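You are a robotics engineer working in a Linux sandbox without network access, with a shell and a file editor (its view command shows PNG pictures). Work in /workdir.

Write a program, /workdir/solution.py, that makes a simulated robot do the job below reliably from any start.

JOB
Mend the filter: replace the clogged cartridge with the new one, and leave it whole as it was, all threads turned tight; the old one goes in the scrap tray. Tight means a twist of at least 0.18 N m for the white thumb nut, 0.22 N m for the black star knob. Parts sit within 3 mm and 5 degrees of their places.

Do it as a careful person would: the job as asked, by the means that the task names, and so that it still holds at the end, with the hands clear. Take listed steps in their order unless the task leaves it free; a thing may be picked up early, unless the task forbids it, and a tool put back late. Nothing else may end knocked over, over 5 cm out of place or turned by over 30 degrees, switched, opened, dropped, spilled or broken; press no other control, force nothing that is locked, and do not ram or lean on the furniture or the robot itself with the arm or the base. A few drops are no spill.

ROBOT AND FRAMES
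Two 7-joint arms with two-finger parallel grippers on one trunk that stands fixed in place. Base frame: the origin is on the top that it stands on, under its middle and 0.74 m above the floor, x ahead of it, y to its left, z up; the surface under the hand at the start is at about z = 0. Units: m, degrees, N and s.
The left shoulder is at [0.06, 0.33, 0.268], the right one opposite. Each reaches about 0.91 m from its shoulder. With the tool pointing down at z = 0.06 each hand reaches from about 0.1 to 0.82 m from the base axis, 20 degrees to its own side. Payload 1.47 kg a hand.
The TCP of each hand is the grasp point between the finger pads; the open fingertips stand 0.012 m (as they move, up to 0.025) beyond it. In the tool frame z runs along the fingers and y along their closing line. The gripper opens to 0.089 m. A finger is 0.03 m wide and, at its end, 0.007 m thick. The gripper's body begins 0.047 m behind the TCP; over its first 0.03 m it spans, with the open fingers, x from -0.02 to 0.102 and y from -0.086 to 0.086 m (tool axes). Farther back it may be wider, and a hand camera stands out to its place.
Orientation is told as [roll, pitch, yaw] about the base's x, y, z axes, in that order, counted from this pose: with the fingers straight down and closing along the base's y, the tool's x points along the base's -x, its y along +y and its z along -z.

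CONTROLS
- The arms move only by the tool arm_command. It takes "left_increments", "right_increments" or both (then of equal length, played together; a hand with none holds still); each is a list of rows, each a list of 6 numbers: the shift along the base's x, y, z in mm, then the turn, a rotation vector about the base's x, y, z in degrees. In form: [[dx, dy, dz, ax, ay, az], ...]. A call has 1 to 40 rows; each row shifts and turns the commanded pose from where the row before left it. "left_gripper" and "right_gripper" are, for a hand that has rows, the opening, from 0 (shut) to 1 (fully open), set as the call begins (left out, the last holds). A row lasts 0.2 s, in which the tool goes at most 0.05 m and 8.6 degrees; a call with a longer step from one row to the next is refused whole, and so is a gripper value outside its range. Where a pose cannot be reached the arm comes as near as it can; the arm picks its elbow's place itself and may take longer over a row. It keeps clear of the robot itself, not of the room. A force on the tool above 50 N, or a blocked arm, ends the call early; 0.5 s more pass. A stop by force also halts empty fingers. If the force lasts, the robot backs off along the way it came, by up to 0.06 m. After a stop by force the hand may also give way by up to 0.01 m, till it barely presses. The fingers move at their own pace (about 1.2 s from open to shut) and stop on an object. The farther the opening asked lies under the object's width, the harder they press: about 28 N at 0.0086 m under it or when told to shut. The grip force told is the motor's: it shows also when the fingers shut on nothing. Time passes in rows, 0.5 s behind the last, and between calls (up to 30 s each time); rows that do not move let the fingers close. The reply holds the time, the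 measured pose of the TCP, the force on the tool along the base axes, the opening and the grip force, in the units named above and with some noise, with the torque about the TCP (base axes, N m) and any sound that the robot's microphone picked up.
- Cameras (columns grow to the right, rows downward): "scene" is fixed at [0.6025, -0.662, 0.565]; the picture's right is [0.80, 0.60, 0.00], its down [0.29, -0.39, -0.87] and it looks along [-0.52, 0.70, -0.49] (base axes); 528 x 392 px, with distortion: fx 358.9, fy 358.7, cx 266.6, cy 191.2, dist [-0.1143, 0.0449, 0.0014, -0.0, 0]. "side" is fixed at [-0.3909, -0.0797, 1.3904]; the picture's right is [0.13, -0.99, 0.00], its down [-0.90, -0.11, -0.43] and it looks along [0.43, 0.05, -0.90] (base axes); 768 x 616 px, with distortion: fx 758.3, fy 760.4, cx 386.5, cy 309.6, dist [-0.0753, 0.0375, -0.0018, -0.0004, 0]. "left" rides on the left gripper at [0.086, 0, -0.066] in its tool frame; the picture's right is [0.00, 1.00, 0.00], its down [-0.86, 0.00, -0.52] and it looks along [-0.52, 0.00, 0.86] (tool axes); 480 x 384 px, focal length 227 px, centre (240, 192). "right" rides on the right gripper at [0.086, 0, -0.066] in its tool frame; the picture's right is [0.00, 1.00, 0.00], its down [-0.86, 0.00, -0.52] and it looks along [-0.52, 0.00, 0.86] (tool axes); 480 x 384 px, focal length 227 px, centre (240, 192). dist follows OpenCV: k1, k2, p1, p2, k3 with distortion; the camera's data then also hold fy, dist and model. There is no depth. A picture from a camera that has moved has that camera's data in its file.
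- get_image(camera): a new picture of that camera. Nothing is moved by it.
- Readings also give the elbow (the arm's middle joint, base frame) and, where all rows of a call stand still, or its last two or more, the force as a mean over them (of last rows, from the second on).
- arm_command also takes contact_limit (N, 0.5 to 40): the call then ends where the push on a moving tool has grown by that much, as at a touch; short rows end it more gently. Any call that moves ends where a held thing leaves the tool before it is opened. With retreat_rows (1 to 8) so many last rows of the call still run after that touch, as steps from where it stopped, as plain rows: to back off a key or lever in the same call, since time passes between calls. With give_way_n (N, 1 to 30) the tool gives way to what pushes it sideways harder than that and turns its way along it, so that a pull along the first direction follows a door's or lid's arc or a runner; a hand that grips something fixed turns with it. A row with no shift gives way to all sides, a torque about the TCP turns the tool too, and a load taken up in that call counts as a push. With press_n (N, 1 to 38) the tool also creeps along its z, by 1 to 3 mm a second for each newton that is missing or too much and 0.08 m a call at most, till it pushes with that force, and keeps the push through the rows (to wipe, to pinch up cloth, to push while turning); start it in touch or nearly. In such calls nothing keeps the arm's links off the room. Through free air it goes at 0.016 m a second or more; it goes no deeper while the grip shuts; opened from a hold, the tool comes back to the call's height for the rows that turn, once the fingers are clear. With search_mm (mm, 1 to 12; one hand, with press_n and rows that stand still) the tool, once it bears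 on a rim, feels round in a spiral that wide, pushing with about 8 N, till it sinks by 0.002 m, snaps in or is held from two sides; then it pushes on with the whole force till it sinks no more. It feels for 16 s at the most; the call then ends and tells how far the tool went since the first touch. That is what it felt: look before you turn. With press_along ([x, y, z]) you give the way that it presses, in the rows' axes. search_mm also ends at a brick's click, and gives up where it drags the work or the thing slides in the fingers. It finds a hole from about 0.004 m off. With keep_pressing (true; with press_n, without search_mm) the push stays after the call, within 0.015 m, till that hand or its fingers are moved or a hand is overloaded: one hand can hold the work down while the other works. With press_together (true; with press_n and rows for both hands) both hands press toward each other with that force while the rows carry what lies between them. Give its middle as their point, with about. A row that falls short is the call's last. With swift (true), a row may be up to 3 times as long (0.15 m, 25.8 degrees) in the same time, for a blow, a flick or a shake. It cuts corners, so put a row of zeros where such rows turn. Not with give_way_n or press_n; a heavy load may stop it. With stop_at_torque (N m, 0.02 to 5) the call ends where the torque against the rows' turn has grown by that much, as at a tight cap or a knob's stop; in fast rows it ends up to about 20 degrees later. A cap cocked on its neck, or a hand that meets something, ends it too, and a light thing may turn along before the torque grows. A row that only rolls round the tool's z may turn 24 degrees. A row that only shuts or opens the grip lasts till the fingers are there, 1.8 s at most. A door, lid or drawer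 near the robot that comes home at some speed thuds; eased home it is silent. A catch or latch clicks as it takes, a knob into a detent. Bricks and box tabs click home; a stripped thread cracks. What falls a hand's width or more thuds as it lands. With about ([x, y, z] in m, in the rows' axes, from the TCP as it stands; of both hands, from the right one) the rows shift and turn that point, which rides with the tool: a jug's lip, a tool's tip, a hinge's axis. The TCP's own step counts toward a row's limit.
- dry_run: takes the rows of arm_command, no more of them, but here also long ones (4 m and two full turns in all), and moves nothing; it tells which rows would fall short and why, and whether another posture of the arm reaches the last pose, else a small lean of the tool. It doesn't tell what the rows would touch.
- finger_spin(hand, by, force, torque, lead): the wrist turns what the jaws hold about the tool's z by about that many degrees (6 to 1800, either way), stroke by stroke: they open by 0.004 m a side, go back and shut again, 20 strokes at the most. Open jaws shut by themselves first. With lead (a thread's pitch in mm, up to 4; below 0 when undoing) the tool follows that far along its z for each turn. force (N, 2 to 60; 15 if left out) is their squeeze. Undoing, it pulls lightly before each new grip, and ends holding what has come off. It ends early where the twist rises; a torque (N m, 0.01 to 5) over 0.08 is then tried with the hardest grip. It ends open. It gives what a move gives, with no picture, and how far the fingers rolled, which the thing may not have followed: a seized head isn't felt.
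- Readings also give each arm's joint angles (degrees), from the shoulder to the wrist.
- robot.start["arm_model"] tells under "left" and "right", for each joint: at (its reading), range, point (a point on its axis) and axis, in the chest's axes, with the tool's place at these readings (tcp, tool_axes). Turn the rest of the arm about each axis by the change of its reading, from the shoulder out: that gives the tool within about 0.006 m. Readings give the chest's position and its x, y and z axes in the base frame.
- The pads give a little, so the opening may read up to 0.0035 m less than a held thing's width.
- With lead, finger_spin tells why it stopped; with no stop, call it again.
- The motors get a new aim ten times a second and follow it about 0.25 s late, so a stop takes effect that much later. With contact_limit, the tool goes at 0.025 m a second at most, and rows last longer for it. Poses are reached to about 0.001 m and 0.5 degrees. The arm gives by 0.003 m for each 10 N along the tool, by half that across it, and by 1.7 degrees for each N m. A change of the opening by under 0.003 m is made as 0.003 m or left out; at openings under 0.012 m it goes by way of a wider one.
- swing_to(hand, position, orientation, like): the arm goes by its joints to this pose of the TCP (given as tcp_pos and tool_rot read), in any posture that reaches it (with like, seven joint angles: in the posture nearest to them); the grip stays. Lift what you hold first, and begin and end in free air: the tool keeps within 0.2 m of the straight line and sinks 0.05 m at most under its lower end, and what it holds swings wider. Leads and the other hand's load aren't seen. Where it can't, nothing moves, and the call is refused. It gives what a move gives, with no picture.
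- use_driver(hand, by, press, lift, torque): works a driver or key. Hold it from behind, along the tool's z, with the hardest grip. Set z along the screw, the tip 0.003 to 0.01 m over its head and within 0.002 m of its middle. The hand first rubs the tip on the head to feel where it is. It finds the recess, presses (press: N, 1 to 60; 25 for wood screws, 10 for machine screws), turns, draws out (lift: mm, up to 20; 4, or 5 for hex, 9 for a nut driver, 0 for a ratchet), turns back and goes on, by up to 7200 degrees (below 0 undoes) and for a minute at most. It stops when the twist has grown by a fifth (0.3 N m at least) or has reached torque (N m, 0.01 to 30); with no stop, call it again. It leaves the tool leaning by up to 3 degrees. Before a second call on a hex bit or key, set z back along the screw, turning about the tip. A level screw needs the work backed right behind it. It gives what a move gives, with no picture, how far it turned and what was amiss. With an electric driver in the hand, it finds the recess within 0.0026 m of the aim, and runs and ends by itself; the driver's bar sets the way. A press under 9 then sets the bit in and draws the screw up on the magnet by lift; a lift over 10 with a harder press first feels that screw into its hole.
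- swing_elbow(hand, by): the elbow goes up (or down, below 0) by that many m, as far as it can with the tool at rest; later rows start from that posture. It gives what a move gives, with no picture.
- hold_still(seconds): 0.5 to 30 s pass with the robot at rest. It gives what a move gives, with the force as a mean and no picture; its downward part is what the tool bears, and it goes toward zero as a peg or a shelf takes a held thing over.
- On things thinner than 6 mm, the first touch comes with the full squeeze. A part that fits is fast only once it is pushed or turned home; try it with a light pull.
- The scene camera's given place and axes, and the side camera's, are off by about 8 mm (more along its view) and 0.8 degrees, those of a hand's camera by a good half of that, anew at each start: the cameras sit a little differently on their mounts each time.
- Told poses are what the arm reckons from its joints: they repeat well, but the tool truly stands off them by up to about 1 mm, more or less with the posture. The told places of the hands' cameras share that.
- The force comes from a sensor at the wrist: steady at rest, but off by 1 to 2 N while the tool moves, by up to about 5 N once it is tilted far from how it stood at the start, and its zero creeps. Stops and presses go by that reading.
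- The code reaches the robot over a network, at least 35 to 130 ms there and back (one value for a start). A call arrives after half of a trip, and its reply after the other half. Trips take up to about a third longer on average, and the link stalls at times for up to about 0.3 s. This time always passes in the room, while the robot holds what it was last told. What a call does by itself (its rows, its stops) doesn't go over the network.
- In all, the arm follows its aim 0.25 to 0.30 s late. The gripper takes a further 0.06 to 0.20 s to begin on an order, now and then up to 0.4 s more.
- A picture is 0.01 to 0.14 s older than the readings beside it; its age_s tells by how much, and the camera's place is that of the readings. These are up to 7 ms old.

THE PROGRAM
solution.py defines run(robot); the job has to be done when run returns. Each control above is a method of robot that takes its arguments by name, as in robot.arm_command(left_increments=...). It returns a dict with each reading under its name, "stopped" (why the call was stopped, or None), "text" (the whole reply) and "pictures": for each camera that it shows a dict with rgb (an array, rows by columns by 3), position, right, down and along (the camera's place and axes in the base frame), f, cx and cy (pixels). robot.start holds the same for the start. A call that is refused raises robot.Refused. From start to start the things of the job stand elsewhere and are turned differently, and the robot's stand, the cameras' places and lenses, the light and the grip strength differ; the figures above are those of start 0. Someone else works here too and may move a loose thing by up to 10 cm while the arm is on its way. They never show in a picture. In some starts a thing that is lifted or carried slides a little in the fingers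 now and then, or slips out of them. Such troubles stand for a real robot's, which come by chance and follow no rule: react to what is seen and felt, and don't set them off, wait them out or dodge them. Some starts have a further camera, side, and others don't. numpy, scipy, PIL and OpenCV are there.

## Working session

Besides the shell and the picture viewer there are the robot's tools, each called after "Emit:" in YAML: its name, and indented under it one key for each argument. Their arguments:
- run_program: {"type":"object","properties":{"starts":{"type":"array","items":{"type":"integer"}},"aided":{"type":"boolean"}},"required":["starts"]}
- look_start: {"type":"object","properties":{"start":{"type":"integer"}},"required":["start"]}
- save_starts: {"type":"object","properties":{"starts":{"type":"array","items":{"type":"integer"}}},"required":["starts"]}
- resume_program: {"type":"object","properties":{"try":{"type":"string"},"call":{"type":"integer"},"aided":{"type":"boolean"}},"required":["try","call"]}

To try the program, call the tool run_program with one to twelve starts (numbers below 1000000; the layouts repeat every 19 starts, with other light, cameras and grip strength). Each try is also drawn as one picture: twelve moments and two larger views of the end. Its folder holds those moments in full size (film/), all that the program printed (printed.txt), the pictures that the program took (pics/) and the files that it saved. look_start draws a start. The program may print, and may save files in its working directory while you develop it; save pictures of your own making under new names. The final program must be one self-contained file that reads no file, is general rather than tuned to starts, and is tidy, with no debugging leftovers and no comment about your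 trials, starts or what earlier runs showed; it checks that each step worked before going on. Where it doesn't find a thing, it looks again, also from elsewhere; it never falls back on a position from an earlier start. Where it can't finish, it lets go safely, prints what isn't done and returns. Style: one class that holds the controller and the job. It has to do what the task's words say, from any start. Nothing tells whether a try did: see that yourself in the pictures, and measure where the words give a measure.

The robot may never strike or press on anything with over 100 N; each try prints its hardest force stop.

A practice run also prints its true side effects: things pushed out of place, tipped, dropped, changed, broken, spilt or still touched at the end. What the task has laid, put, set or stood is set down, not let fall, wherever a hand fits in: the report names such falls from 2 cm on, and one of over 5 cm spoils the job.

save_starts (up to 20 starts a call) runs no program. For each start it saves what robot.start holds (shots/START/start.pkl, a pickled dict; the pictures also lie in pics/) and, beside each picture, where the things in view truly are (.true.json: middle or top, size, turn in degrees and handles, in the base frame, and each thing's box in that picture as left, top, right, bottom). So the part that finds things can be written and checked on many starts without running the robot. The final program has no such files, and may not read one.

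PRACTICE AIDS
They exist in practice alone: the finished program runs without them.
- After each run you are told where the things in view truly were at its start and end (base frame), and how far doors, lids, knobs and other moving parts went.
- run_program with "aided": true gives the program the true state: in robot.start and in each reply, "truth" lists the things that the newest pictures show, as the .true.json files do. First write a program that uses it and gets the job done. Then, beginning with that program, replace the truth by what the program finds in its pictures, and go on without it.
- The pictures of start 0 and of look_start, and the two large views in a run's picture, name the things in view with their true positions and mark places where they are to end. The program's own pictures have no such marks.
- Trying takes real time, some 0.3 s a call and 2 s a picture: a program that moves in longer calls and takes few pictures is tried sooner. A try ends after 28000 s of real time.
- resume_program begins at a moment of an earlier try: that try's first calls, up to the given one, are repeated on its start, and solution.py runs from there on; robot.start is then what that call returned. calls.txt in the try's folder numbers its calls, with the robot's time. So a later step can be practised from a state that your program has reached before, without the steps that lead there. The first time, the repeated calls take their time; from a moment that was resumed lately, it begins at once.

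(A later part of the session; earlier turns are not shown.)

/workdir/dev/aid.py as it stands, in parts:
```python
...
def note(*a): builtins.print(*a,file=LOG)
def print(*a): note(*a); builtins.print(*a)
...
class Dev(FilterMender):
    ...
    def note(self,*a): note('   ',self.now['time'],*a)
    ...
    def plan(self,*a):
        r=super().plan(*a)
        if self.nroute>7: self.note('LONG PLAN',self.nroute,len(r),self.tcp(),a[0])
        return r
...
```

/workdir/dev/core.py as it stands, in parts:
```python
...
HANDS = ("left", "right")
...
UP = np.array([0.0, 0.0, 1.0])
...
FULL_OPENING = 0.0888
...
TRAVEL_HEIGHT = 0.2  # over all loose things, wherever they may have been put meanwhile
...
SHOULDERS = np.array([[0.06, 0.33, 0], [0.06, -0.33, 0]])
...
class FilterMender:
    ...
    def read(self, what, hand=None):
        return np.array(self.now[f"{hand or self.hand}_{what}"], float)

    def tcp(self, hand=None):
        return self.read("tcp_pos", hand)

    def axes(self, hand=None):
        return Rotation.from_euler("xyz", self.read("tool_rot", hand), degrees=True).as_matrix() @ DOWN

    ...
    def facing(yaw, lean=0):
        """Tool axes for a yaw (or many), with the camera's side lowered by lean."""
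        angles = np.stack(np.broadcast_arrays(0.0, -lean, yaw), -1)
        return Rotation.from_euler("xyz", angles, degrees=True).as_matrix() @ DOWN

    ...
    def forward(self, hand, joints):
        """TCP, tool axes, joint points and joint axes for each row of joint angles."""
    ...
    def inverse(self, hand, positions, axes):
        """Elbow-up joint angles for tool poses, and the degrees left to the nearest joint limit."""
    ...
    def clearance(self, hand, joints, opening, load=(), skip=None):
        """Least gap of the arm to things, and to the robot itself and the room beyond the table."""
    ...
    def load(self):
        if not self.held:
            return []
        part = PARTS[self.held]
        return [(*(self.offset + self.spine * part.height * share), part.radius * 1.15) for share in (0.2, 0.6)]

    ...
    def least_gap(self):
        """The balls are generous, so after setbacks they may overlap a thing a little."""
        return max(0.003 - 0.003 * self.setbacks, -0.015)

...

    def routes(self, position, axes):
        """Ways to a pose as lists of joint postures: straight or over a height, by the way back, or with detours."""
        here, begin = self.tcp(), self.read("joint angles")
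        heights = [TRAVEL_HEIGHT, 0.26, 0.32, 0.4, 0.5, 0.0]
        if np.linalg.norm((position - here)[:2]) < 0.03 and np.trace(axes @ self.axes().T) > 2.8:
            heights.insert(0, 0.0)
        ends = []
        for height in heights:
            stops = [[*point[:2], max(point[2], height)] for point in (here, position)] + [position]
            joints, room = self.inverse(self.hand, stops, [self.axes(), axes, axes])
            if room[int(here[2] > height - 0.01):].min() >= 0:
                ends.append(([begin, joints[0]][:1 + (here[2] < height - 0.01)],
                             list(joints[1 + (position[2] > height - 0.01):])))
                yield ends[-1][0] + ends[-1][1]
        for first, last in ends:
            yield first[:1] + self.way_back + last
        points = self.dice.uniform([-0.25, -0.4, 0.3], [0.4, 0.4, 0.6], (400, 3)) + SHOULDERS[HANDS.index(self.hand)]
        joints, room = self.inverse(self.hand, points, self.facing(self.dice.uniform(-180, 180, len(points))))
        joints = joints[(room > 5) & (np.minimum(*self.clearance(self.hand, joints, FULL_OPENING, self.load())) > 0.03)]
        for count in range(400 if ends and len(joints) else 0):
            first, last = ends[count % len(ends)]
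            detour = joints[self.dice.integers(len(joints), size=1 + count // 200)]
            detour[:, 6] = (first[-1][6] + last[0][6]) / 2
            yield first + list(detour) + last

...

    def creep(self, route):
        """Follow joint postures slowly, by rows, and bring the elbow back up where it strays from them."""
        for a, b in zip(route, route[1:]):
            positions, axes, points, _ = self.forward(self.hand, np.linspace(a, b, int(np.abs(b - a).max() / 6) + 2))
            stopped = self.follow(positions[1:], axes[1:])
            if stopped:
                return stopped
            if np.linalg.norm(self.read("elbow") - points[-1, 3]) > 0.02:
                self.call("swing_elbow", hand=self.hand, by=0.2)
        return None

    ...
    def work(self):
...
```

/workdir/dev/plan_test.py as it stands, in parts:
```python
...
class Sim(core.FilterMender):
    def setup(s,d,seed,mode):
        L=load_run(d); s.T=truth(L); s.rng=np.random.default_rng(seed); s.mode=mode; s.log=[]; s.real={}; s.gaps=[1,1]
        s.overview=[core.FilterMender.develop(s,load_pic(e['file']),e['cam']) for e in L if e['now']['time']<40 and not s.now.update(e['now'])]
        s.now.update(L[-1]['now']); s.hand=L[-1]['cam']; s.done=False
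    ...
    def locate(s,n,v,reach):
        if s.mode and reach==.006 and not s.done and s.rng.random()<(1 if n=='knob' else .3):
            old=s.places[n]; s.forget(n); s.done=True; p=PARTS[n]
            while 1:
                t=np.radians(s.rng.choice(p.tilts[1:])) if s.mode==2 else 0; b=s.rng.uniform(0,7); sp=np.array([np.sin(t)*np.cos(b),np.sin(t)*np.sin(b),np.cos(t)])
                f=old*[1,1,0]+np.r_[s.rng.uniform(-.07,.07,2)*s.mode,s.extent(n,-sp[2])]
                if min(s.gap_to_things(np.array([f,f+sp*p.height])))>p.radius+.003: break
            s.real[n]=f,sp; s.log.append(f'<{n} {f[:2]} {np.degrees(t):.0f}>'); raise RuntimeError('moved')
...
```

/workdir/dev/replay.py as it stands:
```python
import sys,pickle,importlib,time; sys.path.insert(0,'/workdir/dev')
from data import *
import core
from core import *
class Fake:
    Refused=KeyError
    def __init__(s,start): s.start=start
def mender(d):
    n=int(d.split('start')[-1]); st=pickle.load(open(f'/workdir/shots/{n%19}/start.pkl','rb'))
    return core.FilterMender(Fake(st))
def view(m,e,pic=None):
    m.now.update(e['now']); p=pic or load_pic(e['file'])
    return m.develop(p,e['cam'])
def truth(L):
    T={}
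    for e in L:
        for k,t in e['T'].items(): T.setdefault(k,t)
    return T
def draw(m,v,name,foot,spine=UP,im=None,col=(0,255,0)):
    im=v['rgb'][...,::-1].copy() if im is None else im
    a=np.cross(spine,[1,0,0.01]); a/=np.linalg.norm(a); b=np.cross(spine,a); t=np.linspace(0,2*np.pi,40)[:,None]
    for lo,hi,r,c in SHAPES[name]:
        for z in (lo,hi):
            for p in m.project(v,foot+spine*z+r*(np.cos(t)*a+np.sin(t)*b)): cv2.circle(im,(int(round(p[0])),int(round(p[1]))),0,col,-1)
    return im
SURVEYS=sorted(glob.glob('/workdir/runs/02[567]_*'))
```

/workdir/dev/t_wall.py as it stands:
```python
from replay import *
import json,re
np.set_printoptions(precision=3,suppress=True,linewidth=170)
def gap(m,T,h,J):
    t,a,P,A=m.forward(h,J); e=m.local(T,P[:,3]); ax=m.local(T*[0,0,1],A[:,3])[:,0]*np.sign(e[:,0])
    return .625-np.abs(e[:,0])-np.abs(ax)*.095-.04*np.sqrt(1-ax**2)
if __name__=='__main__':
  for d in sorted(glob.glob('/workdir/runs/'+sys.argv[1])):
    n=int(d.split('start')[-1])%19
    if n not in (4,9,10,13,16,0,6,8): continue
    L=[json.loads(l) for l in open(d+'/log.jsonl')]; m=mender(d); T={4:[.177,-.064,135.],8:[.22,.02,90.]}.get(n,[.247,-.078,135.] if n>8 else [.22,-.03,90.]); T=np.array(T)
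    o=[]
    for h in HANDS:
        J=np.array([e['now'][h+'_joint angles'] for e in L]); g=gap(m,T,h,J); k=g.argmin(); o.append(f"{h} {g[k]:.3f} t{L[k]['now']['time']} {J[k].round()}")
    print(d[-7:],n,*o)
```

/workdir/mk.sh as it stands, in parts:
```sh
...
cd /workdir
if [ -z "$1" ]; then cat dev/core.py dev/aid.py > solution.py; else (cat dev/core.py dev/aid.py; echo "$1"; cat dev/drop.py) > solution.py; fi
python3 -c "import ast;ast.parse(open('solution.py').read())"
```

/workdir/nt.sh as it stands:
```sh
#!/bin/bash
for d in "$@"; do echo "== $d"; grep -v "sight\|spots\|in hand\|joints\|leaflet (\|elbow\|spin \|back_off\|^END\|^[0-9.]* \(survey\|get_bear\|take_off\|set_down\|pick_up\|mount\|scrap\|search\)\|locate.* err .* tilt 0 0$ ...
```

```bash
cd /workdir; cp dev/core.py dev/core_f.py; W=175 ./nt.sh runs/038_* | grep -v "STOPPED stopped in row 3" | sed 's/stopped in row 3 (.* hand): it sank.*//; s/ \+/ /g' | cut -c1-150; grep -h elbow runs/038_*/notes.txt | awk '{print $NF}' | sort | uniq -c | head -5; cd dev; python3 - <<'E'
from t_wall import *
for s in (54,66,67,70,57,55,61):
    d=f'/workdir/runs/038_start{s}'; n=s%19; m=mender(d); T=np.array({4:[.177,-.064,135.],17:[.22,.02,90.]}.get(n,[.247,-.078,135.] if 8<n<17 else [.22,-.03,90.]))
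    M=np.loadtxt(d+'/moves.txt'); M=M[M[:,1]==0]; g=gap(m,T,'left',M[:,2:]); k=np.argsort(g)[:2]; print(s,g[k],M[k,0],M[k[0],2:])
E
```

```text
== runs/038_start54
== runs/038_start55
 594.9 LONG PLAN 12 6 [ 0.1395 -0.1944 0.1004] [0.2216 0.0168 0.2387]
 667.8 SEARCHED nut 
== runs/038_start56
 588.8 LONG PLAN 10 6 [ 0.1392 -0.1755 0.1005] [ 0.2208 -0.0337 0.2387]
== runs/038_start57
== runs/038_start58
 641.1 MOVED white thumb nut [0.269, 0.121, 0.01] [0.334, 0.156, 0.01] 0 tcp [0.269 0.1216 0.0718]
 641.1 locate nut [0.02] [0.334, 0.156, 0.01] 0
TROUBLE pick_up the nut is not where it should be
 666.0 examine nut [0.3321 0.1551 0.012 ] [272.84 0.47] [0.3335 0.1565 0.0004] [-0. 0. 1.] tilt 0 [[0.334, 0.156, 0.01], 0]
 666.0 FOUND nut [0.3335 0.1565 0.0004] [-0. 0. 1.] err [-0.5 0.5 0.4] tilt 0 0
== runs/038_start59
 851.0 CALL FAILED arm_command the bell slipped out of the fingers [0.1537 0.1087 0.2633] thud
TROUBLE mount the bell slipped out of the fingers
 866.7 examine bell [0.1438 0.1177 0.103 ] [301.67 0.45] [ 0.1453 0.1169 -0.0002] [0. 0. 1.] tilt 0 [[0.145, 0.118, 0.057], 0]
 866.7 FOUND bell [ 0.1453 0.1169 -0.0002] [0. 0. 1.] err [ 0.3 -1.1 -0.7] tilt 0 0
== runs/038_start60
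 634.1 SEARCHED new cartridge 
 693.1 SEARCHED nut None [ 0.2216 -0.0295 0.1311]
 914.4 SEARCHED bell None [ 0.2207 -0.0281 0.1538]
 963.3 SEARCHED knob None [ 0.2218 -0.0293 0.1874]
== runs/038_start61
== runs/038_start62
 593.3 LONG PLAN 10 6 [ 0.2198 -0.2668 0.0997] [ 0.2213 -0.0338 0.2387]
== runs/038_start66
 637.9 LONG PLAN 11 5 [0.021 0.1698 0.1349] [ 0.3409 -0.1654 0.1307]
 723.0 SEARCHED nut 
== runs/038_start67
 661.2 SEARCHED new cartridge 
 913.8 SEARCHED bell None [ 0.2457 -0.0788 0.1531]
== runs/038_start70
 20.1 LONG PLAN 8 5 [ 0.3269 -0.3299 0.3813] [ 0.2473 -0.1601 0.4509]
    123 None
54 [0.004 0.004] [631.9 631. ] [ 75.8 -34.1  10.2 151.7  12.6  94.3   9.9]
66 [-0.005 -0.004] [622.1 623.1] [ 71.9 -35.   14.5 151.6  14.7  94.9   8.8]
67 [0.001 0.001] [606.9 607.8] [ 72.1 -33.8  14.  151.2  13.8  94.8   8.5]
70 [0.003 0.003] [610.8 611.8] [ 75.3 -34.3  10.6 151.8  12.5  94.7   9.3]
57 [0.056 0.056] [523.4 524.3] [ 61.4 -34.9 -15.  151.8  -9.7  62.3 -86.5]
55 [0.155 0.165] [11.5  8.8] [ 43.8 -29.3   2.8 106.2  -9.4 120.2 147.9]
61 [0.111 0.117] [17.2 74. ] [  38.4  -30.1   -0.8  107.3   13.1  118.3 -137.6]
```

```bash
cd /workdir/dev && cat > t_routes.py <<'E'
from plan_test import *
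from t_wall import gap as wallgap
class R(Sim):
    def routes(s,*a):
        s.all=[]
        for r in super().routes(*a): s.all.append(r); yield r
    def plan(s,p,a):
        r=super().plan(p,a); path=np.concatenate([np.linspace(a,b,14) for a,b in zip(r,r[1:])]); P=s.forward(s.hand,path)[0]
        L=np.linalg.norm(np.diff(P,axis=0),axis=1).sum(); g,ap=s.clearance(s.hand,path,float(s.read('opening')),s.load())
        if s.held and (P[:,2].max()>max(P[0,2],P[-1,2])+.065 and P[:,2].max()>.265 or L>np.linalg.norm(P[0]-P[-1])+.25): s.out.append(f'[{s.held[:3]} n{len(s.all)} z{P[:,2].max():.2f} L{L:.2f} g{g.min():.3f} a{ap.min():.3f}]')
        if s.table is not None: s.w=min(s.w,(wallgap(s,s.table,s.hand,path).min(),bool(s.held)))
        s.n+=len(s.all)>8
        return r
def one(a):
    d,seed=a; m=R(mender(d).robot); m.setup(d,seed,0); m.out=[]; m.w=(1,0); m.n=0; core.print=lambda x:m.out.append('FAIL')
    m.work(); return f"{d.split('start')[-1]} wall {m.w[0]:.3f} {m.w[1]} long {m.n} "+' '.join(m.out+[x for x in m.log if '!' in x])
if __name__=='__main__':
    for r in Pool(2).imap(one,[(d,i) for i,d in enumerate(SURVEYS[:19])]): print(r)
E
export OMP_NUM_THREADS=1 OPENBLAS_NUM_THREADS=1; python3 t_routes.py
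```

```text
1 wall 0.087 False long 0 
0 wall 0.103 False long 0 
10 wall 0.026 True long 0 
2 wall 0.103 False long 0 
3 wall 0.148 True long 0 
4 wall 0.117 False long 0 
5 wall 0.103 False long 1 [new n11 z0.42 L1.21 g0.008 a0.019]
6 wall 0.087 False long 0 
7 wall 0.070 False long 1 [new n11 z0.42 L1.19 g0.008 a0.009]
8 wall 0.166 True long 0 
9 wall 0.026 False long 1 
11 wall 0.133 False long 0 
12 wall 0.087 False long 0 
13 wall 0.026 True long 1 
14 wall 0.157 True long 0 
15 wall 0.168 True long 0 
16 wall 0.026 True long 0 
17 wall 0.121 False long 1 [new n13 z0.49 L1.40 g0.008 a0.007]
18 wall 0.087 False long 1 [new n11 z0.42 L1.16 g0.008 a0.021]/workdir/dev/t_wall.py:6: RuntimeWarning: invalid value encountered in sqrt
  return .625-np.abs(e[:,0])-np.abs(ax)*.095-.04*np.sqrt(1-ax**2)
/workdir/dev/t_wall.py:6: RuntimeWarning: invalid value encountered in sqrt
  return .625-np.abs(e[:,0])-np.abs(ax)*.095-.04*np.sqrt(1-ax**2)
```

```bash
cd /workdir/dev && cat > t_r2.py <<'E'
from t_routes import *
np.set_printoptions(precision=2,suppress=True,linewidth=170)
class R2(R):
    def plan(s,p,a):
        r=super().plan(p,a)
        if s.held and len(s.all)>6:
            s.out.append(f'\n {s.held} from {s.tcp()} {s.read("tool_rot").round()} {s.read("joint angles").round()} to {p} {r[-1].round()}')
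            for st in s.all[:7]:
                path=np.concatenate([np.linspace(a,b,30) for a,b in zip(st,st[1:])]); g,ap=s.clearance(s.hand,path,float(s.read('opening')),s.load()); P=s.forward(s.hand,path)[0]
                s.out.append(f'\n   zmax {P[:,2].max():.2f} g {g[0]:.3f} {g.min():.3f} {g[-1]:.3f} at {P[g.argmin()]} ap {ap[0]:.3f} {ap.min():.3f} {ap[-1]:.3f} at {P[ap.argmin()]}')
        return r
def one(a):
    d,seed=a; m=R2(mender(d).robot); m.setup(d,seed,0); m.out=[]; m.w=(1,0); m.n=0; m.work(); return d[-7:]+' '.join(m.out)
for r in Pool(2).imap(one,[(d,i) for i,d in enumerate(SURVEYS[:19]) if d.split('start')[-1] in('5','17')]): print(r)
E
export OMP_NUM_THREADS=1 OPENBLAS_NUM_THREADS=1; python3 t_r2.py 2>&1 | grep -v "Warn\|return"
```

```text
_start5[new n11 z0.42 L1.21 g0.008 a0.019] 
 new cartridge from [ 0.22 -0.27  0.1 ] [  -0.  -33. -160.] [65. 39.  0. 86. 37. 63. 65.] to [ 0.22 -0.03  0.24] [ 67.  14.   0.  97.  -2. 102.  -3.] 
   zmax 0.24 g 0.079 0.004 0.008 at [ 0.22 -0.05  0.23] ap 0.069 0.019 0.089 at [ 0.22 -0.27  0.2 ] 
   zmax 0.26 g 0.079 0.008 0.008 at [ 0.22 -0.03  0.24] ap 0.069 0.001 0.089 at [ 0.22 -0.27  0.26] 
   zmax 0.32 g 0.079 0.008 0.008 at [ 0.22 -0.03  0.24] ap 0.069 -0.003 0.089 at [ 0.22 -0.28  0.28] 
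   zmax 0.40 g 0.079 0.008 0.008 at [ 0.22 -0.03  0.24] ap 0.069 -0.050 0.089 at [ 0.22 -0.14  0.38] 
   zmax 0.24 g 0.079 -0.001 0.008 at [ 0.22 -0.05  0.23] ap 0.069 0.032 0.089 at [ 0.2  -0.18  0.15] 
   zmax 0.24 g 0.079 -0.008 0.008 at [0.24 0.3  0.13] ap 0.069 0.019 0.089 at [ 0.22 -0.27  0.2 ] 
   zmax 0.26 g 0.079 -0.008 0.008 at [0.24 0.3  0.13] ap 0.069 0.019 0.089 at [ 0.22 -0.27  0.2 ]
start17[new n13 z0.49 L1.40 g0.008 a0.007] 
 new cartridge from [ 0.14 -0.19  0.1 ] [   0.  -33. -120.] [ 78.  13.   0. 130.  64.  24.  82.] to [0.22 0.02 0.24] [ 62.   5.   0. 109.   1.  99.   2.] 
   zmax 0.24 g 0.039 0.003 0.008 at [ 0.21 -0.    0.23] ap 0.056 0.007 0.134 at [ 0.14 -0.19  0.2 ] 
   zmax 0.26 g 0.039 0.008 0.008 at [0.22 0.02 0.24] ap 0.056 -0.014 0.134 at [ 0.14 -0.2   0.25] 
   zmax 0.32 g 0.039 0.008 0.008 at [0.22 0.02 0.24] ap 0.056 -0.031 0.134 at [ 0.13 -0.21  0.26] 
   zmax 0.40 g 0.039 0.008 0.008 at [0.22 0.02 0.24] ap 0.056 -0.054 0.134 at [ 0.13 -0.23  0.28] 
   zmax 0.50 g 0.039 -0.003 0.008 at [ 0.12 -0.26  0.29] ap 0.056 -0.084 0.134 at [ 0.12 -0.26  0.31] 
   zmax 0.24 g 0.039 0.001 0.008 at [0.21 0.   0.23] ap 0.056 0.013 0.134 at [ 0.12 -0.17  0.15] 
   zmax 0.24 g 0.039 -0.008 0.008 at [0.24 0.36 0.13] ap 0.056 0.007 0.134 at [ 0.14 -0.19  0.2 ]
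```

```bash
cd /workdir && python3 - <<'E'
s=open('dev/core.py').read()
a=s.index('    def routes(self, position, axes):'); b=s.index('    def creep(self, route):')
s=s[:a]+'''    def lifts(self, position, axes):
        """Ways up from a pose to a travelling height, as lists of joint postures, the likeliest first."""
        heights = np.array([TRAVEL_HEIGHT, 0.26, 0.32, 0.4, 0.5])
        joints, room = self.inverse(self.hand, position * [1, 1, 0] + np.outer(heights, UP), [axes] * len(heights))
        ways = [[posture] for posture in joints[(room >= 0) & (heights > position[2] + 0.01)]]
        return [[]] + ways if position[2] > TRAVEL_HEIGHT - 0.01 else ways + [[]]

    def routes(self, position, axes):
        """Ways to a pose as lists of joint postures: straight or over a height, by the way back, or with detours."""
        begin, (goal, room) = self.read("joint angles"), self.inverse(self.hand, position, axes)
        if room[0] < 0:
            return
        if np.linalg.norm((position - self.tcp())[:2]) < 0.03 and np.trace(axes @ self.axes().T) > 2.8:
            yield [begin, *goal]
        firsts = [[begin, *way] for way in self.lifts(self.tcp(), self.axes())]
        lasts = [[*way, *goal] for way in self.lifts(position, axes)]
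        ends = [(firsts[i], lasts[k]) for i, k in sorted(np.ndindex(len(firsts), len(lasts)), key=max)]
        yield from (first + last for first, last in ends)
        yield from ([begin, *self.way_back, *last] for last in lasts)
        points = self.dice.uniform([-0.25, -0.4, 0.3], [0.4, 0.4, 0.6], (400, 3)) + SHOULDERS[HANDS.index(self.hand)]
        joints, room = self.inverse(self.hand, points, self.facing(self.dice.uniform(-180, 180, len(points))))
        joints = joints[(room > 5) & (np.minimum(*self.clearance(self.hand, joints, FULL_OPENING, self.load())) > 0.03)]
        for count in range(400 if len(joints) else 0):
            first, last = ends[count % len(ends)]
            detour = joints[self.dice.integers(len(joints), size=1 + count // 200)]
            detour[:, 6] = (first[-1][6] + last[0][6]) / 2
            yield first + list(detour) + last

    def plan(self, position, axes):
        """The first route that keeps well clear of everything, or else the best in clearance and length."""
        lowest, best = min(self.tcp()[2], position[2]) - 0.015, (np.inf, np.inf, None)
        for count, stops in enumerate(self.routes(position, axes)):
            route = stops[:1]
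            for goal in stops[1:]:
                hops = int(np.max(np.abs(goal - route[-1]) / [50, 40, 60, 50, 60, 60, 120])) + 1
                route += list(np.linspace(route[-1], goal, hops + 1)[1:])
            path = np.concatenate([np.linspace(a, b, 14) for a, b in zip(route, route[1:])])
            track = self.forward(self.hand, path)[0]
            gap, apart = self.clearance(self.hand, path, float(self.read("opening")), self.load())
            too_near, too_wide = (max(min(wanted, gaps[0], gaps[-1]) - 0.003 - gaps.min(), 0)
                                  for gaps, wanted in ((gap, 0.03), (apart, 0.05)))
            if (track[:, 2].min() > lowest and apart.min() > min(0, apart[0]) - 0.005
                    and (too_near == 0 or gap.min() > self.least_gap() - 0.005)):
                tolls = (0.03 if self.held else 0.01) + 0.02 * (track[1:, 2] < TRAVEL_HEIGHT - 0.01)
                lack = too_near + 0.5 * too_wide
                cost = lack + np.linalg.norm(np.diff(track, axis=0), axis=1) @ tolls
                best = min(best, (cost, lack, route), key=lambda choice: choice[0])
            if best[1] <= (0.008 + count * 1e-4 if count > 40 else 0):
                break
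        if best[2] is None:
            raise RuntimeError("there is no free way for the arm")
        return best[2]

'''+s[b:]
open('dev/core.py','w').write(s)
s=open('dev/aid.py').read()
s=s.replace("if self.nroute>7: self.note('LONG PLAN',self.nroute,len(r),self.tcp(),a[0])","""P=self.forward(self.hand,r)[0]; L=np.linalg.norm(np.diff(P,axis=0),axis=1).sum()
        if self.nroute>60 or self.held and L>np.linalg.norm(P[0]-P[-1])+.3: self.note('LONG PLAN',self.held,self.nroute,round(L,2),self.tcp(),a[0])""")
open('dev/aid.py','w').write(s)
s=open('dev/t_routes.py').read()
s=s.replace("s.n+=len(s.all)>8","s.n+=len(s.all)>45; s.a=min(getattr(s,'a',1),ap.min() if s.table is not None else 1)").replace("long {m.n} ","apart {m.a:.3f} long {m.n} ")
open('dev/t_routes.py','w').write(s)
E
sed -i 's/np.sqrt(1-ax\*\*2)/np.sqrt((1-ax**2).clip(0))/' dev/t_wall.py
awk 'length>120{print FILENAME": "FNR": "length}' dev/core.py; cd dev;  export OMP_NUM_THREADS=1 OPENBLAS_NUM_THREADS=1; time python3 t_routes.py
```

```text
1 wall 0.087 False apart 0.047 long 0 
0 wall 0.103 False apart 0.040 long 0 
10 wall 0.050 True apart 0.040 long 0 
2 wall 0.103 False apart 0.026 long 0 
3 wall 0.148 True apart 0.054 long 0 
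4 wall 0.117 False apart 0.027 long 0 
5 wall 0.103 False apart 0.028 long 0 
6 wall 0.087 False apart 0.052 long 0 
7 wall 0.070 False apart 0.020 long 1 
8 wall 0.166 True apart 0.068 long 0 
9 wall 0.050 False apart 0.044 long 0 
11 wall 0.133 False apart 0.059 long 0 
12 wall 0.087 False apart 0.067 long 0 
13 wall 0.049 True apart 0.043 long 0 
14 wall 0.157 True apart 0.036 long 0 
15 wall 0.168 True apart 0.035 long 0 
16 wall 0.026 False apart 0.030 long 0 
17 wall 0.071 True apart 0.038 long 1 [new n121 z0.33 L0.69 g0.008 a0.038]
18 wall 0.087 False apart 0.018 long 1 
real	3m20.272s
user	6m32.035s
sys	0m2.067s
```

```bash
cd /workdir/dev;  export OMP_NUM_THREADS=1 OPENBLAS_NUM_THREADS=1; sed -i "s/t=np.radians(s.rng.choice(p.tilts\[1:\]))/t=np.radians(s.rng.choice(p.tilts[1:]))/" plan_test.py; time timeout 570 python3 plan_test.py 1 1 3 | cut -c1-260
```

```text
real	8m7.918s
user	15m49.319s
sys	0m3.066s
```

```bash
cd /workdir && cat mk.sh && cat nt.sh && wc -l dev/core.py && sed -n 1,330p dev/core.py
```

```text
#!/bin/bash
# mk.sh            -> logging build;  mk.sh "DROP=[..];PHASES=[..];TILT=(a,b);NEAR=..;SEED=.." -> forced drops
cd /workdir
if [ -z "$1" ]; then cat dev/core.py dev/aid.py > solution.py; else (cat dev/core.py dev/aid.py; echo "$1"; cat dev/drop.py) > solution.py; fi
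python3 -c "import ast;ast.parse(open('solution.py').read())"
#!/bin/bash
for d in "$@"; do echo "== $d"; grep -v "sight\|spots\|in hand\|joints\|leaflet (\|elbow\|spin \|back_off\|^END\|^[0-9.]* \(survey\|get_bear\|take_off\|set_down\|pick_up\|mount\|scrap\|search\)\|locate.* err .* tilt 0 0$" $d/notes.txt | cut -c1-${W:-190}; done
1224 dev/core.py
"""Mend the wine filter: knob, bell and nut off, swap the cartridge, everything back on, tight."""
from collections import namedtuple

import cv2
import numpy as np
from scipy.ndimage import gaussian_filter1d
from scipy.spatial.transform import Rotation

HANDS = ("left", "right")
DOWN = np.diag([-1.0, 1.0, -1.0])  # the tool's axes at roll = pitch = yaw = 0
UP = np.array([0.0, 0.0, 1.0])
STILL = [0.0] * 6
CAMERA, CAMERA_AXIS = np.array([0.086, 0, -0.066]), np.array([-0.52, 0, 0.855])  # tool frame
FULL_OPENING = 0.0888
LEANS = np.arange(-66.0, 56, 11)  # of the tool, at which a part may be grasped and set down
PLAY = 0.026  # how much wider than a part the fingers open
ROD_TIP = 0.160
BELL_WALL = 0.041  # from the bell's axis
TRAVEL_HEIGHT = 0.2  # over all loose things, wherever they may have been put meanwhile
TRAY_FLOOR = 0.004
LEAFLET = (0.42, 0.15, 0.265)  # width, depth and height of its sloping board
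TABLE = np.array([1.25, 0.85])
OVERHANG = (0.01, 0.08)  # how far the arms may reach beyond the table's ends and its side behind the leaflet
SHOULDERS = np.array([[0.06, 0.33, 0], [0.06, -0.33, 0]])
REST = np.array([5.0, -15, 0, 58.5, 0, 136.5, -85])  # joint angles of an arm that stands up, out of the way
ATTEMPTS = 12
FAIR_FIT, GOOD_FIT, SURE_FIT = 0.22, 0.28, 0.36  # shares of an outline that a picture has to bear out

# seat: height of the foot on the filter; grip, width: height and width of the grasp on an upright
# part; lean: of the tool, so that the palm clears the rod; catch: how far over its seat a part meets
# its thread; handle, span: height and width of the grasp on a fallen part; tilts: how it can rest.
Part = namedtuple("Part", "radius height seat grip width lean catch torque handle span tilts")
Grasp = namedtuple("Grasp", "cost position axes handle width")
CARTRIDGE = Part(0.028, 0.060, 0.034, 0.044, 0.055, 33, 0.0, 0.0, 0.030, 0.055, (0, 90))
PARTS = {
    "knob": Part(0.019, 0.028, 0.147, 0.033, 0.037, 0, 0.006, 0.40, 0.021, 0.037, (0, 58, 90, 180)),
    "bell": Part(0.043, 0.113, 0.034, 0.120, 0.032, 0, 0.0, 0.0, 0.110, 0.032, (0, 90, 132, 180)),
    "nut": Part(0.020, 0.020, 0.094, 0.0325, 0.027, 0, 0.006, 0.32, 0.008, 0.039, (0, 110, 180)),
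    "old cartridge": CARTRIDGE,
    "new cartridge": CARTRIDGE,
}

WOOD, DULL, WHITE, BLACK, BLUE, PINK, YELLOW, GLASS, ANY = range(9)
# Cylinders (bottom, top, radius, colour) that make up each thing; flat ones are holes.
SHAPES = {
    "filter": [(0.0045, 0.0422, 0.05, BLUE), (0.0422, 0.0422, 0.045, BLUE)],
    "knob": [(0, 0.02, 0.011, BLACK), (0.0146, 0.0266, 0.0177, BLACK)],
    "bell": [(0, 0.008, 0.043, GLASS), (0.006, 0.085, 0.042, GLASS), (0.093, 0.113, 0.016, BLUE),
             (0.113, 0.113, 0.003, ANY)],
    "nut": [(0, 0.004, 0.02, WHITE), (0.002, 0.02, 0.014, WHITE), (0, 0, 0.005, ANY), (0.02, 0.02, 0.005, ANY)],
    **{name: [(0, 0.005, 0.028, caps), (0.003, 0.057, 0.027, pleats), (0.055, 0.06, 0.028, caps),
              (0, 0, 0.0142, ANY), (0.06, 0.06, 0.0142, ANY)]
       for name, caps, pleats in (("old cartridge", PINK, ANY), ("new cartridge", WHITE, DULL))},
}
# Level rings (radius, height, colour) by which a thing is first spotted: one list for each way it rests.
MARKS = {
    "filter": [[(0.047, 0.03, BLUE), (0.011, 0.135, BLUE), (0.011, 0.168, BLACK), (0.12, 0, WOOD)]],
    "tray": [[(0.025, 0.01, YELLOW), (0.055, 0.015, YELLOW), (0.1, 0.015, WOOD)]],
    "knob": [[(0.004, 0.016, BLACK), (0.011, 0.016, BLACK), (0.035, 0.016, WOOD)]],
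    "bell": [[(0.004, z, BLUE), (0.011, z, BLUE)] for z in (0.103, 0.043, 0.015)],
    "nut": [[(0.009, 0.012, WHITE), (0.013, 0.01, WHITE), (0.034, 0.012, WOOD)]],
    "old cartridge": [[(0.01, 0.03, PINK), (0.021, 0.04, PINK)]],
    "new cartridge": [[(0.018, 0.03, DULL), (0.02, 0.05, WHITE), (0.05, 0.05, WOOD), (0.06, 0.01, WOOD)]],
}

# Balls (x, y, z, radius) that fill the hand behind its fingers, in the tool frame.
HAND_BALLS = [(0, 0, -0.075, 0.03), (0, 0.025, -0.1, 0.035), (0, -0.025, -0.1, 0.035),
              (0.084, 0, -0.068, 0.024), (0.06, 0, -0.11, 0.022), (0, 0, -0.14, 0.048),
              (0, 0, -0.18, 0.05), (0, 0, -0.225, 0.055), (0, 0, -0.27, 0.055)]
# Capsules (end, end, radius) of the robot's stand.
STAND = [((0, 0, 0), (0, 0, 0.02), 0.055), ((-0.09, 0, 0.072), (0.05, 0, 0.072), 0.032),
         ((-0.01, 0, 0.09), (-0.07, 0, 0.33), 0.03), ((-0.07, 0, 0.33), (-0.15, 0, 0.78), 0.08),
         ((0.06, 0.33, 0), (0.06, 0.33, 0.25), 0.055), ((0.06, -0.33, 0), (0.06, -0.33, 0.25), 0.055)]
# Upright cylinders (radius, height) around the things that the arm does not move.
BOUNDS = {"filter": [(0.085, 0.008), (0.075, 0.028), (0.05, 0.042), (0.006, ROD_TIP)], "tray": [(0.088, 0.03)]}
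# Points of the table to look at when something is missing.
SWEEP = [(0.25, 0.15, 0), (0.25, -0.15, 0), (0.45, 0.3, 0), (0.3, -0.45, 0), (0.05, 0.1, 0), (0.5, 0, 0)]


class FilterMender:
    def __init__(self, robot):
        self.robot = robot
        self.now = dict(robot.start)
        self.hand = "left"
        self.places = {}  # foot of each thing whose place is known
        self.spines = {name: UP for name in PARTS}  # axis of each part, from its foot to its top
        self.last_seen = {}
        self.leaflet = self.table = None  # x, y, yaw
        self.overview = []  # pictures of the whole table
        self.evidence = {hand: [] for hand in HANDS}  # equations for calibrate()
        self.mount_error = {hand: np.zeros(6) for hand in HANDS}
        self.held = None
        self.offset = self.spine = None  # foot and axis of the held part in the tool frame
        self.narrowest = 0.0  # opening under which the fingers have lost it
        self.put_down = set()  # parts that last left the fingers as they should
        self.setbacks = 0
        self.failures = []  # hand, TCP and tool axes of poses that were tried in vain
        self.way_back = []  # joint postures of the last route, in reverse
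        self.dice = np.random.default_rng(0)

    # ---------------------------------------------------------------- readings and plain moves

    def call(self, control, **arguments):
        try:
            reply = getattr(self.robot, control)(**arguments)
        except self.robot.Refused as refusal:
            raise RuntimeError(f"{control} was refused: {refusal}") from refusal
        self.now.update(reply)
        if self.held and self.read("opening") < self.narrowest:
            name, self.held = self.held, None
            self.last_seen[name] = self.tcp() * [1, 1, 0]
            raise RuntimeError(f"the {name} slipped out of the fingers")
        return reply

    def read(self, what, hand=None):
        return np.array(self.now[f"{hand or self.hand}_{what}"], float)

    def tcp(self, hand=None):
        return self.read("tcp_pos", hand)

    def axes(self, hand=None):
        return Rotation.from_euler("xyz", self.read("tool_rot", hand), degrees=True).as_matrix() @ DOWN

    @staticmethod
    def facing(yaw, lean=0):
        """Tool axes for a yaw (or many), with the camera's side lowered by lean."""
        angles = np.stack(np.broadcast_arrays(0.0, -lean, yaw), -1)
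        return Rotation.from_euler("xyz", angles, degrees=True).as_matrix() @ DOWN

    @staticmethod
    def fingertip(opening):
        return 0.025 - 0.013 * (opening / FULL_OPENING) ** 3

    def rows(self, rows, **options):
        return self.call("arm_command", **{f"{self.hand}_increments": rows}, **options)["stopped"]

    def follow(self, positions, axes, **options):
        """Go through tool poses at a gentle, even pace; tells why the move was stopped, if it was."""
        positions, axes = np.vstack([self.tcp(), positions]), np.concatenate([[self.axes()], axes])
        turns = Rotation.from_matrix(axes[1:] @ axes[:-1].transpose(0, 2, 1)).as_rotvec(degrees=True)
        rows = []
        for step in np.hstack([np.diff(positions, axis=0) * 1000, turns]):
            count = int(max(np.linalg.norm(step[:3]) / 20, np.linalg.norm(step[3:]) / 7)) + 1
            rows += [(step / count).tolist()] * count
        for first in range(0, len(rows), 40):
            stopped = self.rows(rows[first:first + 40], **options)
            if stopped:
                return stopped
        return None

    def move(self, position, axes=None, **options):
        return self.follow([position], [self.axes() if axes is None else axes], **options)

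    def settle(self, position, axes):
        for _ in range(3):
            if np.linalg.norm(self.tcp() - position) > 0.0004:
                self.move(position, axes)

    def set_opening(self, opening):
        self.rows([STILL], **{f"{self.hand}_gripper": float(min(1.0, opening / FULL_OPENING))})

    # ---------------------------------------------------------------- kinematics and clearance

    def forward(self, hand, joints):
        """TCP, tool axes, joint points and joint axes for each row of joint angles."""
        model, chest = self.robot.start["arm_model"][hand], np.array(self.robot.start["chest position"])
        joints = np.atleast_2d(joints)
        turn, shift = np.tile(np.eye(3), (len(joints), 1, 1)), np.zeros((len(joints), 3))
        points, axes = [], []
        for i in range(7):
            point, axis = np.array(model["point"][i]) + chest, np.array(model["axis"][i])
            points.append(turn @ point + shift)
            axes.append(turn @ axis)
            step = Rotation.from_rotvec(np.outer(joints[:, i] - model["at"][i], axis), degrees=True).as_matrix()
            shift = shift + np.einsum("nij,nj->ni", turn, point - step @ point)
            turn = turn @ step
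        return (turn @ (model["tcp"] + chest) + shift, turn @ np.array(model["tool_axes"]).T,
                np.stack(points, 1), np.stack(axes, 1))

    def inverse(self, hand, positions, axes):
        """Elbow-up joint angles for tool poses, and the degrees left to the nearest joint limit."""
        positions, axes = np.atleast_2d(positions), np.reshape(axes, (-1, 3, 3))
        side = 1 if hand == "right" else -1
        wrist = positions - 0.25 * axes[:, :, 2] - SHOULDERS[HANDS.index(hand)]
        bearing = np.degrees(np.arctan2(wrist[:, 1], wrist[:, 0]))
        yaw = np.degrees(np.arctan2(-axes[:, 0, 1], axes[:, 1, 1]))
        joints = np.tile([0.0, -10, 0, 120, 0, 70, 0], (len(wrist), 1))
        joints[:, 0], joints[:, 6] = side * bearing, side * (bearing - yaw) - 180
        for _ in range(25):
            tcp, reached, points, spins = self.forward(hand, joints)
            error = np.hstack([positions - tcp,
                               0.2 * Rotation.from_matrix(axes @ reached.transpose(0, 2, 1)).as_rotvec()])
            jacobian = np.concatenate([np.cross(spins, tcp[:, None] - points), 0.2 * spins], 2)
            jacobian[:, 2] = 0
            gram = jacobian.transpose(0, 2, 1) @ jacobian + 1e-5 * np.eye(6)
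            step = (jacobian @ np.linalg.solve(gram, error[..., None]))[..., 0]
            joints += np.degrees(step) * np.minimum(1, 0.4 / (np.abs(step).max(1, keepdims=True) + 1e-9))
        joints[:, 6] = (joints[:, 6] + 180) % 360 - 180
        low, high = np.array([[-150, -70, -90, 10, -100, 12, -175], [150, 100, 90, 181, 100, 170, 175]])
        room = np.minimum(joints - low, high - joints).min(1)
        return joints, np.where(np.linalg.norm(error, axis=1) < 3e-4, room, -90)

    def balls(self, hand, joints, opening, load=()):
        """Centres and radii of balls that fill the fingers, the load, the hand and the arm."""
        tcp, axes, points, _ = self.forward(hand, joints)
        fingers = [(0, side * (opening / 2 + out), z, radius) for side in (-1, 1)
                   for out, z, radius in ((0.002, 0.004, 0.014), (0.008, -0.026, 0.018), (0.018, -0.06, 0.024))]
        tool = np.array(fingers + list(load) + HAND_BALLS)
        shoulder, elbow, wrist = points[:, 1], points[:, 3], points[:, 5]
        arm = [wrist + (elbow - wrist) * t for t in (0, 0.25, 0.5, 0.75, 1)]
        arm += [shoulder + (elbow - shoulder) * t for t in (0.5, 0)]
        centres = np.concatenate([tcp[:, None] + tool[:, :3] @ axes.transpose(0, 2, 1), np.stack(arm, 1)], 1)
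        return centres, np.r_[tool[:, 3], 0.08, 0.08, 0.08, 0.09, 0.10, 0.10, 0.10]

    @staticmethod
    def local(pose, points):
        """Points as seen from a pose (x, y, yaw)."""
        return (points - pose * [1, 1, 0]) @ Rotation.from_euler("z", pose[2], degrees=True).as_matrix()

    @staticmethod
    def placed(poses, points):
        """Points that are given as seen from a pose, for each of many poses."""
        turns = Rotation.from_euler("z", poses[:, 2:], degrees=True).as_matrix()
        return (poses * [1, 1, 0])[:, None] + points @ turns.transpose(0, 2, 1)

    def within_table(self, points):
        return (TABLE / 2 - np.abs(self.local(self.table, points)[..., :2])).min(-1)

    def gap_to_room(self, points):
        """Only the side of the table that the leaflet faces, where people work, is taken to be open.

        Until the table has been seen, the arms keep close to their shoulders and to the middle ahead of them.
        """
        if self.table is None:
            corners, sides = np.vstack([SHOULDERS, SHOULDERS / 2 + [0.33, 0, 0]]), self.ring(1.0, 16).T
            return ((corners @ sides).max(0) + 0.21 - points @ sides).min(-1)
        x, y, _ = np.moveaxis(self.local(self.table, points), -1, 0)
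        return (TABLE / 2 + OVERHANG - np.stack([np.abs(x), y], -1)).min(-1)

    def gap_to_things(self, points, skip=None):
        """Distance of points from the stand and from all on the table, but for what stands at skip."""
        gap = np.full(points.shape[:-1], 1.0)
        for a, b, radius in STAND:
            line = np.subtract(b, a)
            along = np.clip((points - a) @ line / (line @ line), 0, 1)
            gap = np.minimum(gap, np.linalg.norm(points - a - along[..., None] * line, axis=-1) - radius)
        for name, foot in self.places.items():
            if skip is None or np.linalg.norm(foot[:2] - skip[:2]) > (0.06 if name == "tray" else 0.015):
                spine = self.spines.get(name, UP)
                along = (points - foot) @ spine
                out = np.linalg.norm(points - foot - along[..., None] * spine, axis=-1)
                for radius, height in BOUNDS.get(name) or [PARTS[name][:2]]:
                    beyond = np.maximum(along - height, -along)
                    gap = np.minimum(gap, np.hypot((out - radius).clip(0), beyond.clip(0)))
        if self.leaflet is not None:
            width, depth, height = LEAFLET
            x, y, z = np.moveaxis(self.local(self.leaflet, points), -1, 0)
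            face = (z * depth - (y + depth / 2) * height) / np.hypot(depth, height)
            profile = np.max([face, z - height, np.abs(y - 0.022) - depth / 2 - 0.022], 0)
            gap = np.minimum(gap, np.hypot(profile.clip(0), (np.abs(x) - width / 2).clip(0)))
        return gap

    def clearance(self, hand, joints, opening, load=(), skip=None):
        """Least gap of the arm to things, and to the robot itself and the room beyond the table."""
        centres, radii = self.balls(hand, joints, opening, load)
        things = self.gap_to_things(centres[:, :-2], skip) - radii[:-2]
        table = (centres[..., 2] - radii)[:, 6 + len(load):]
        other = HANDS[1 - HANDS.index(hand)]
        posture = REST if other == self.hand else self.read("joint angles", other)
        others, other_radii = self.balls(other, posture, FULL_OPENING)
        apart = np.linalg.norm(centres[:, :, None] - others[0], axis=-1) - radii[:, None] - other_radii - 0.035
        own = np.linalg.norm(centres[:, :-7, None] - centres[:, None, -2:], axis=-1) - radii[:-7, None] - radii[-2:]
        room = self.gap_to_room(centres) - radii
        return np.minimum(things.min(1), table.min(1)), np.hstack([apart.min(2), own.min(2), room]).min(1)

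    def load(self):
        if not self.held:
            return []
        part = PARTS[self.held]
        return [(*(self.offset + self.spine * part.height * share), part.radius * 1.15) for share in (0.2, 0.6)]

    # ---------------------------------------------------------------- planning

    def least_gap(self):
        """The balls are generous, so after setbacks they may overlap a thing a little."""
        return max(0.003 - 0.003 * self.setbacks, -0.015)

    def rate(self, hand, positions, axes, opening, rise=0.0, skip=None):
        """Cost of tool poses and of a lift from them: infinite where out of reach or blocked."""
        lifts = np.linspace(0, np.maximum(rise, TRAVEL_HEIGHT - positions[:, 2]), 3)
        joints, room = self.inverse(hand, (positions + lifts[..., None] * UP).reshape(-1, 3), np.tile(axes, (3, 1, 1)))
        gap, apart = self.clearance(hand, joints, opening, skip=skip)
        cost = ((0.05 - gap).clip(0) / 0.01 + (0.003 - gap).clip(0) / 0.001 + ((0.06 - apart).clip(0) / 0.02) ** 2
                + (20 - room).clip(0) / 8 + np.abs(joints[:, [4, 6]]) @ [1 / 100, 1 / 150])
        cost = np.where((room > 2) & (gap > self.least_gap()) & (apart > 0.003), cost, np.inf).reshape(3, -1).max(0)
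        for failed_hand, position, failed_axes in self.failures:
            near = np.linalg.norm((positions - position)[:, :2], axis=1) < 0.06
            cost += (failed_hand == hand) * near * (2 + 6 * (axes[:, :, 0] @ failed_axes[:, 0]).clip(0) ** 4)
        return cost

    def best_yaw(self, hand, name, foot, offset=None, lean=None, rise=0.08):
        """Cost and tool axes of the best way to hold a part with its foot at a place."""
        part = PARTS[name]
        axes = self.facing(np.arange(-180.0, 180, 10), part.lean if lean is None else lean)
        positions = foot - axes @ (self.usual_offset(part) if offset is None else offset)
        cost = self.rate(hand, positions, axes, part.span + PLAY, rise, foot)
        return cost.min(), axes[cost.argmin()]

    @staticmethod
    def usual_offset(part):
        lean = np.radians(part.lean)
        return np.array([part.grip * np.sin(lean), 0, part.grip * np.cos(lean) + 0.008 * (part.lean > 0)])

    @staticmethod
    def extent(name, cosine):
        """How far a part reaches from its foot in a direction that has this cosine with its axis."""
        sine = np.sqrt(np.clip(1 - np.square(cosine), 0, 1))
        return np.max([z * cosine + radius * sine for *ends, radius, _ in SHAPES[name] for z in ends], 0)

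    def resting(self, name, point, spine):
        """Foot and axis of a part over a point of the table, in the way of resting that is nearest to spine."""
        tilt = min(np.radians(PARTS[name].tilts), key=lambda tilt: abs(np.arccos(np.clip(spine[2], -1, 1)) - tilt))
        bearing = np.arctan2(spine[1], spine[0])
        spine = np.array([np.sin(tilt) * np.cos(bearing), np.sin(tilt) * np.sin(bearing), np.cos(tilt)])
        return np.r_[point[:2], self.extent(name, -spine[2])], spine

    def righting(self, name, spines, handle):
        """Cost of setting a part down at each of LEANS, if its axis lies along spines in the tool frame.

        It is least where the part comes to stand, and more where it has to be taken up once again.
```

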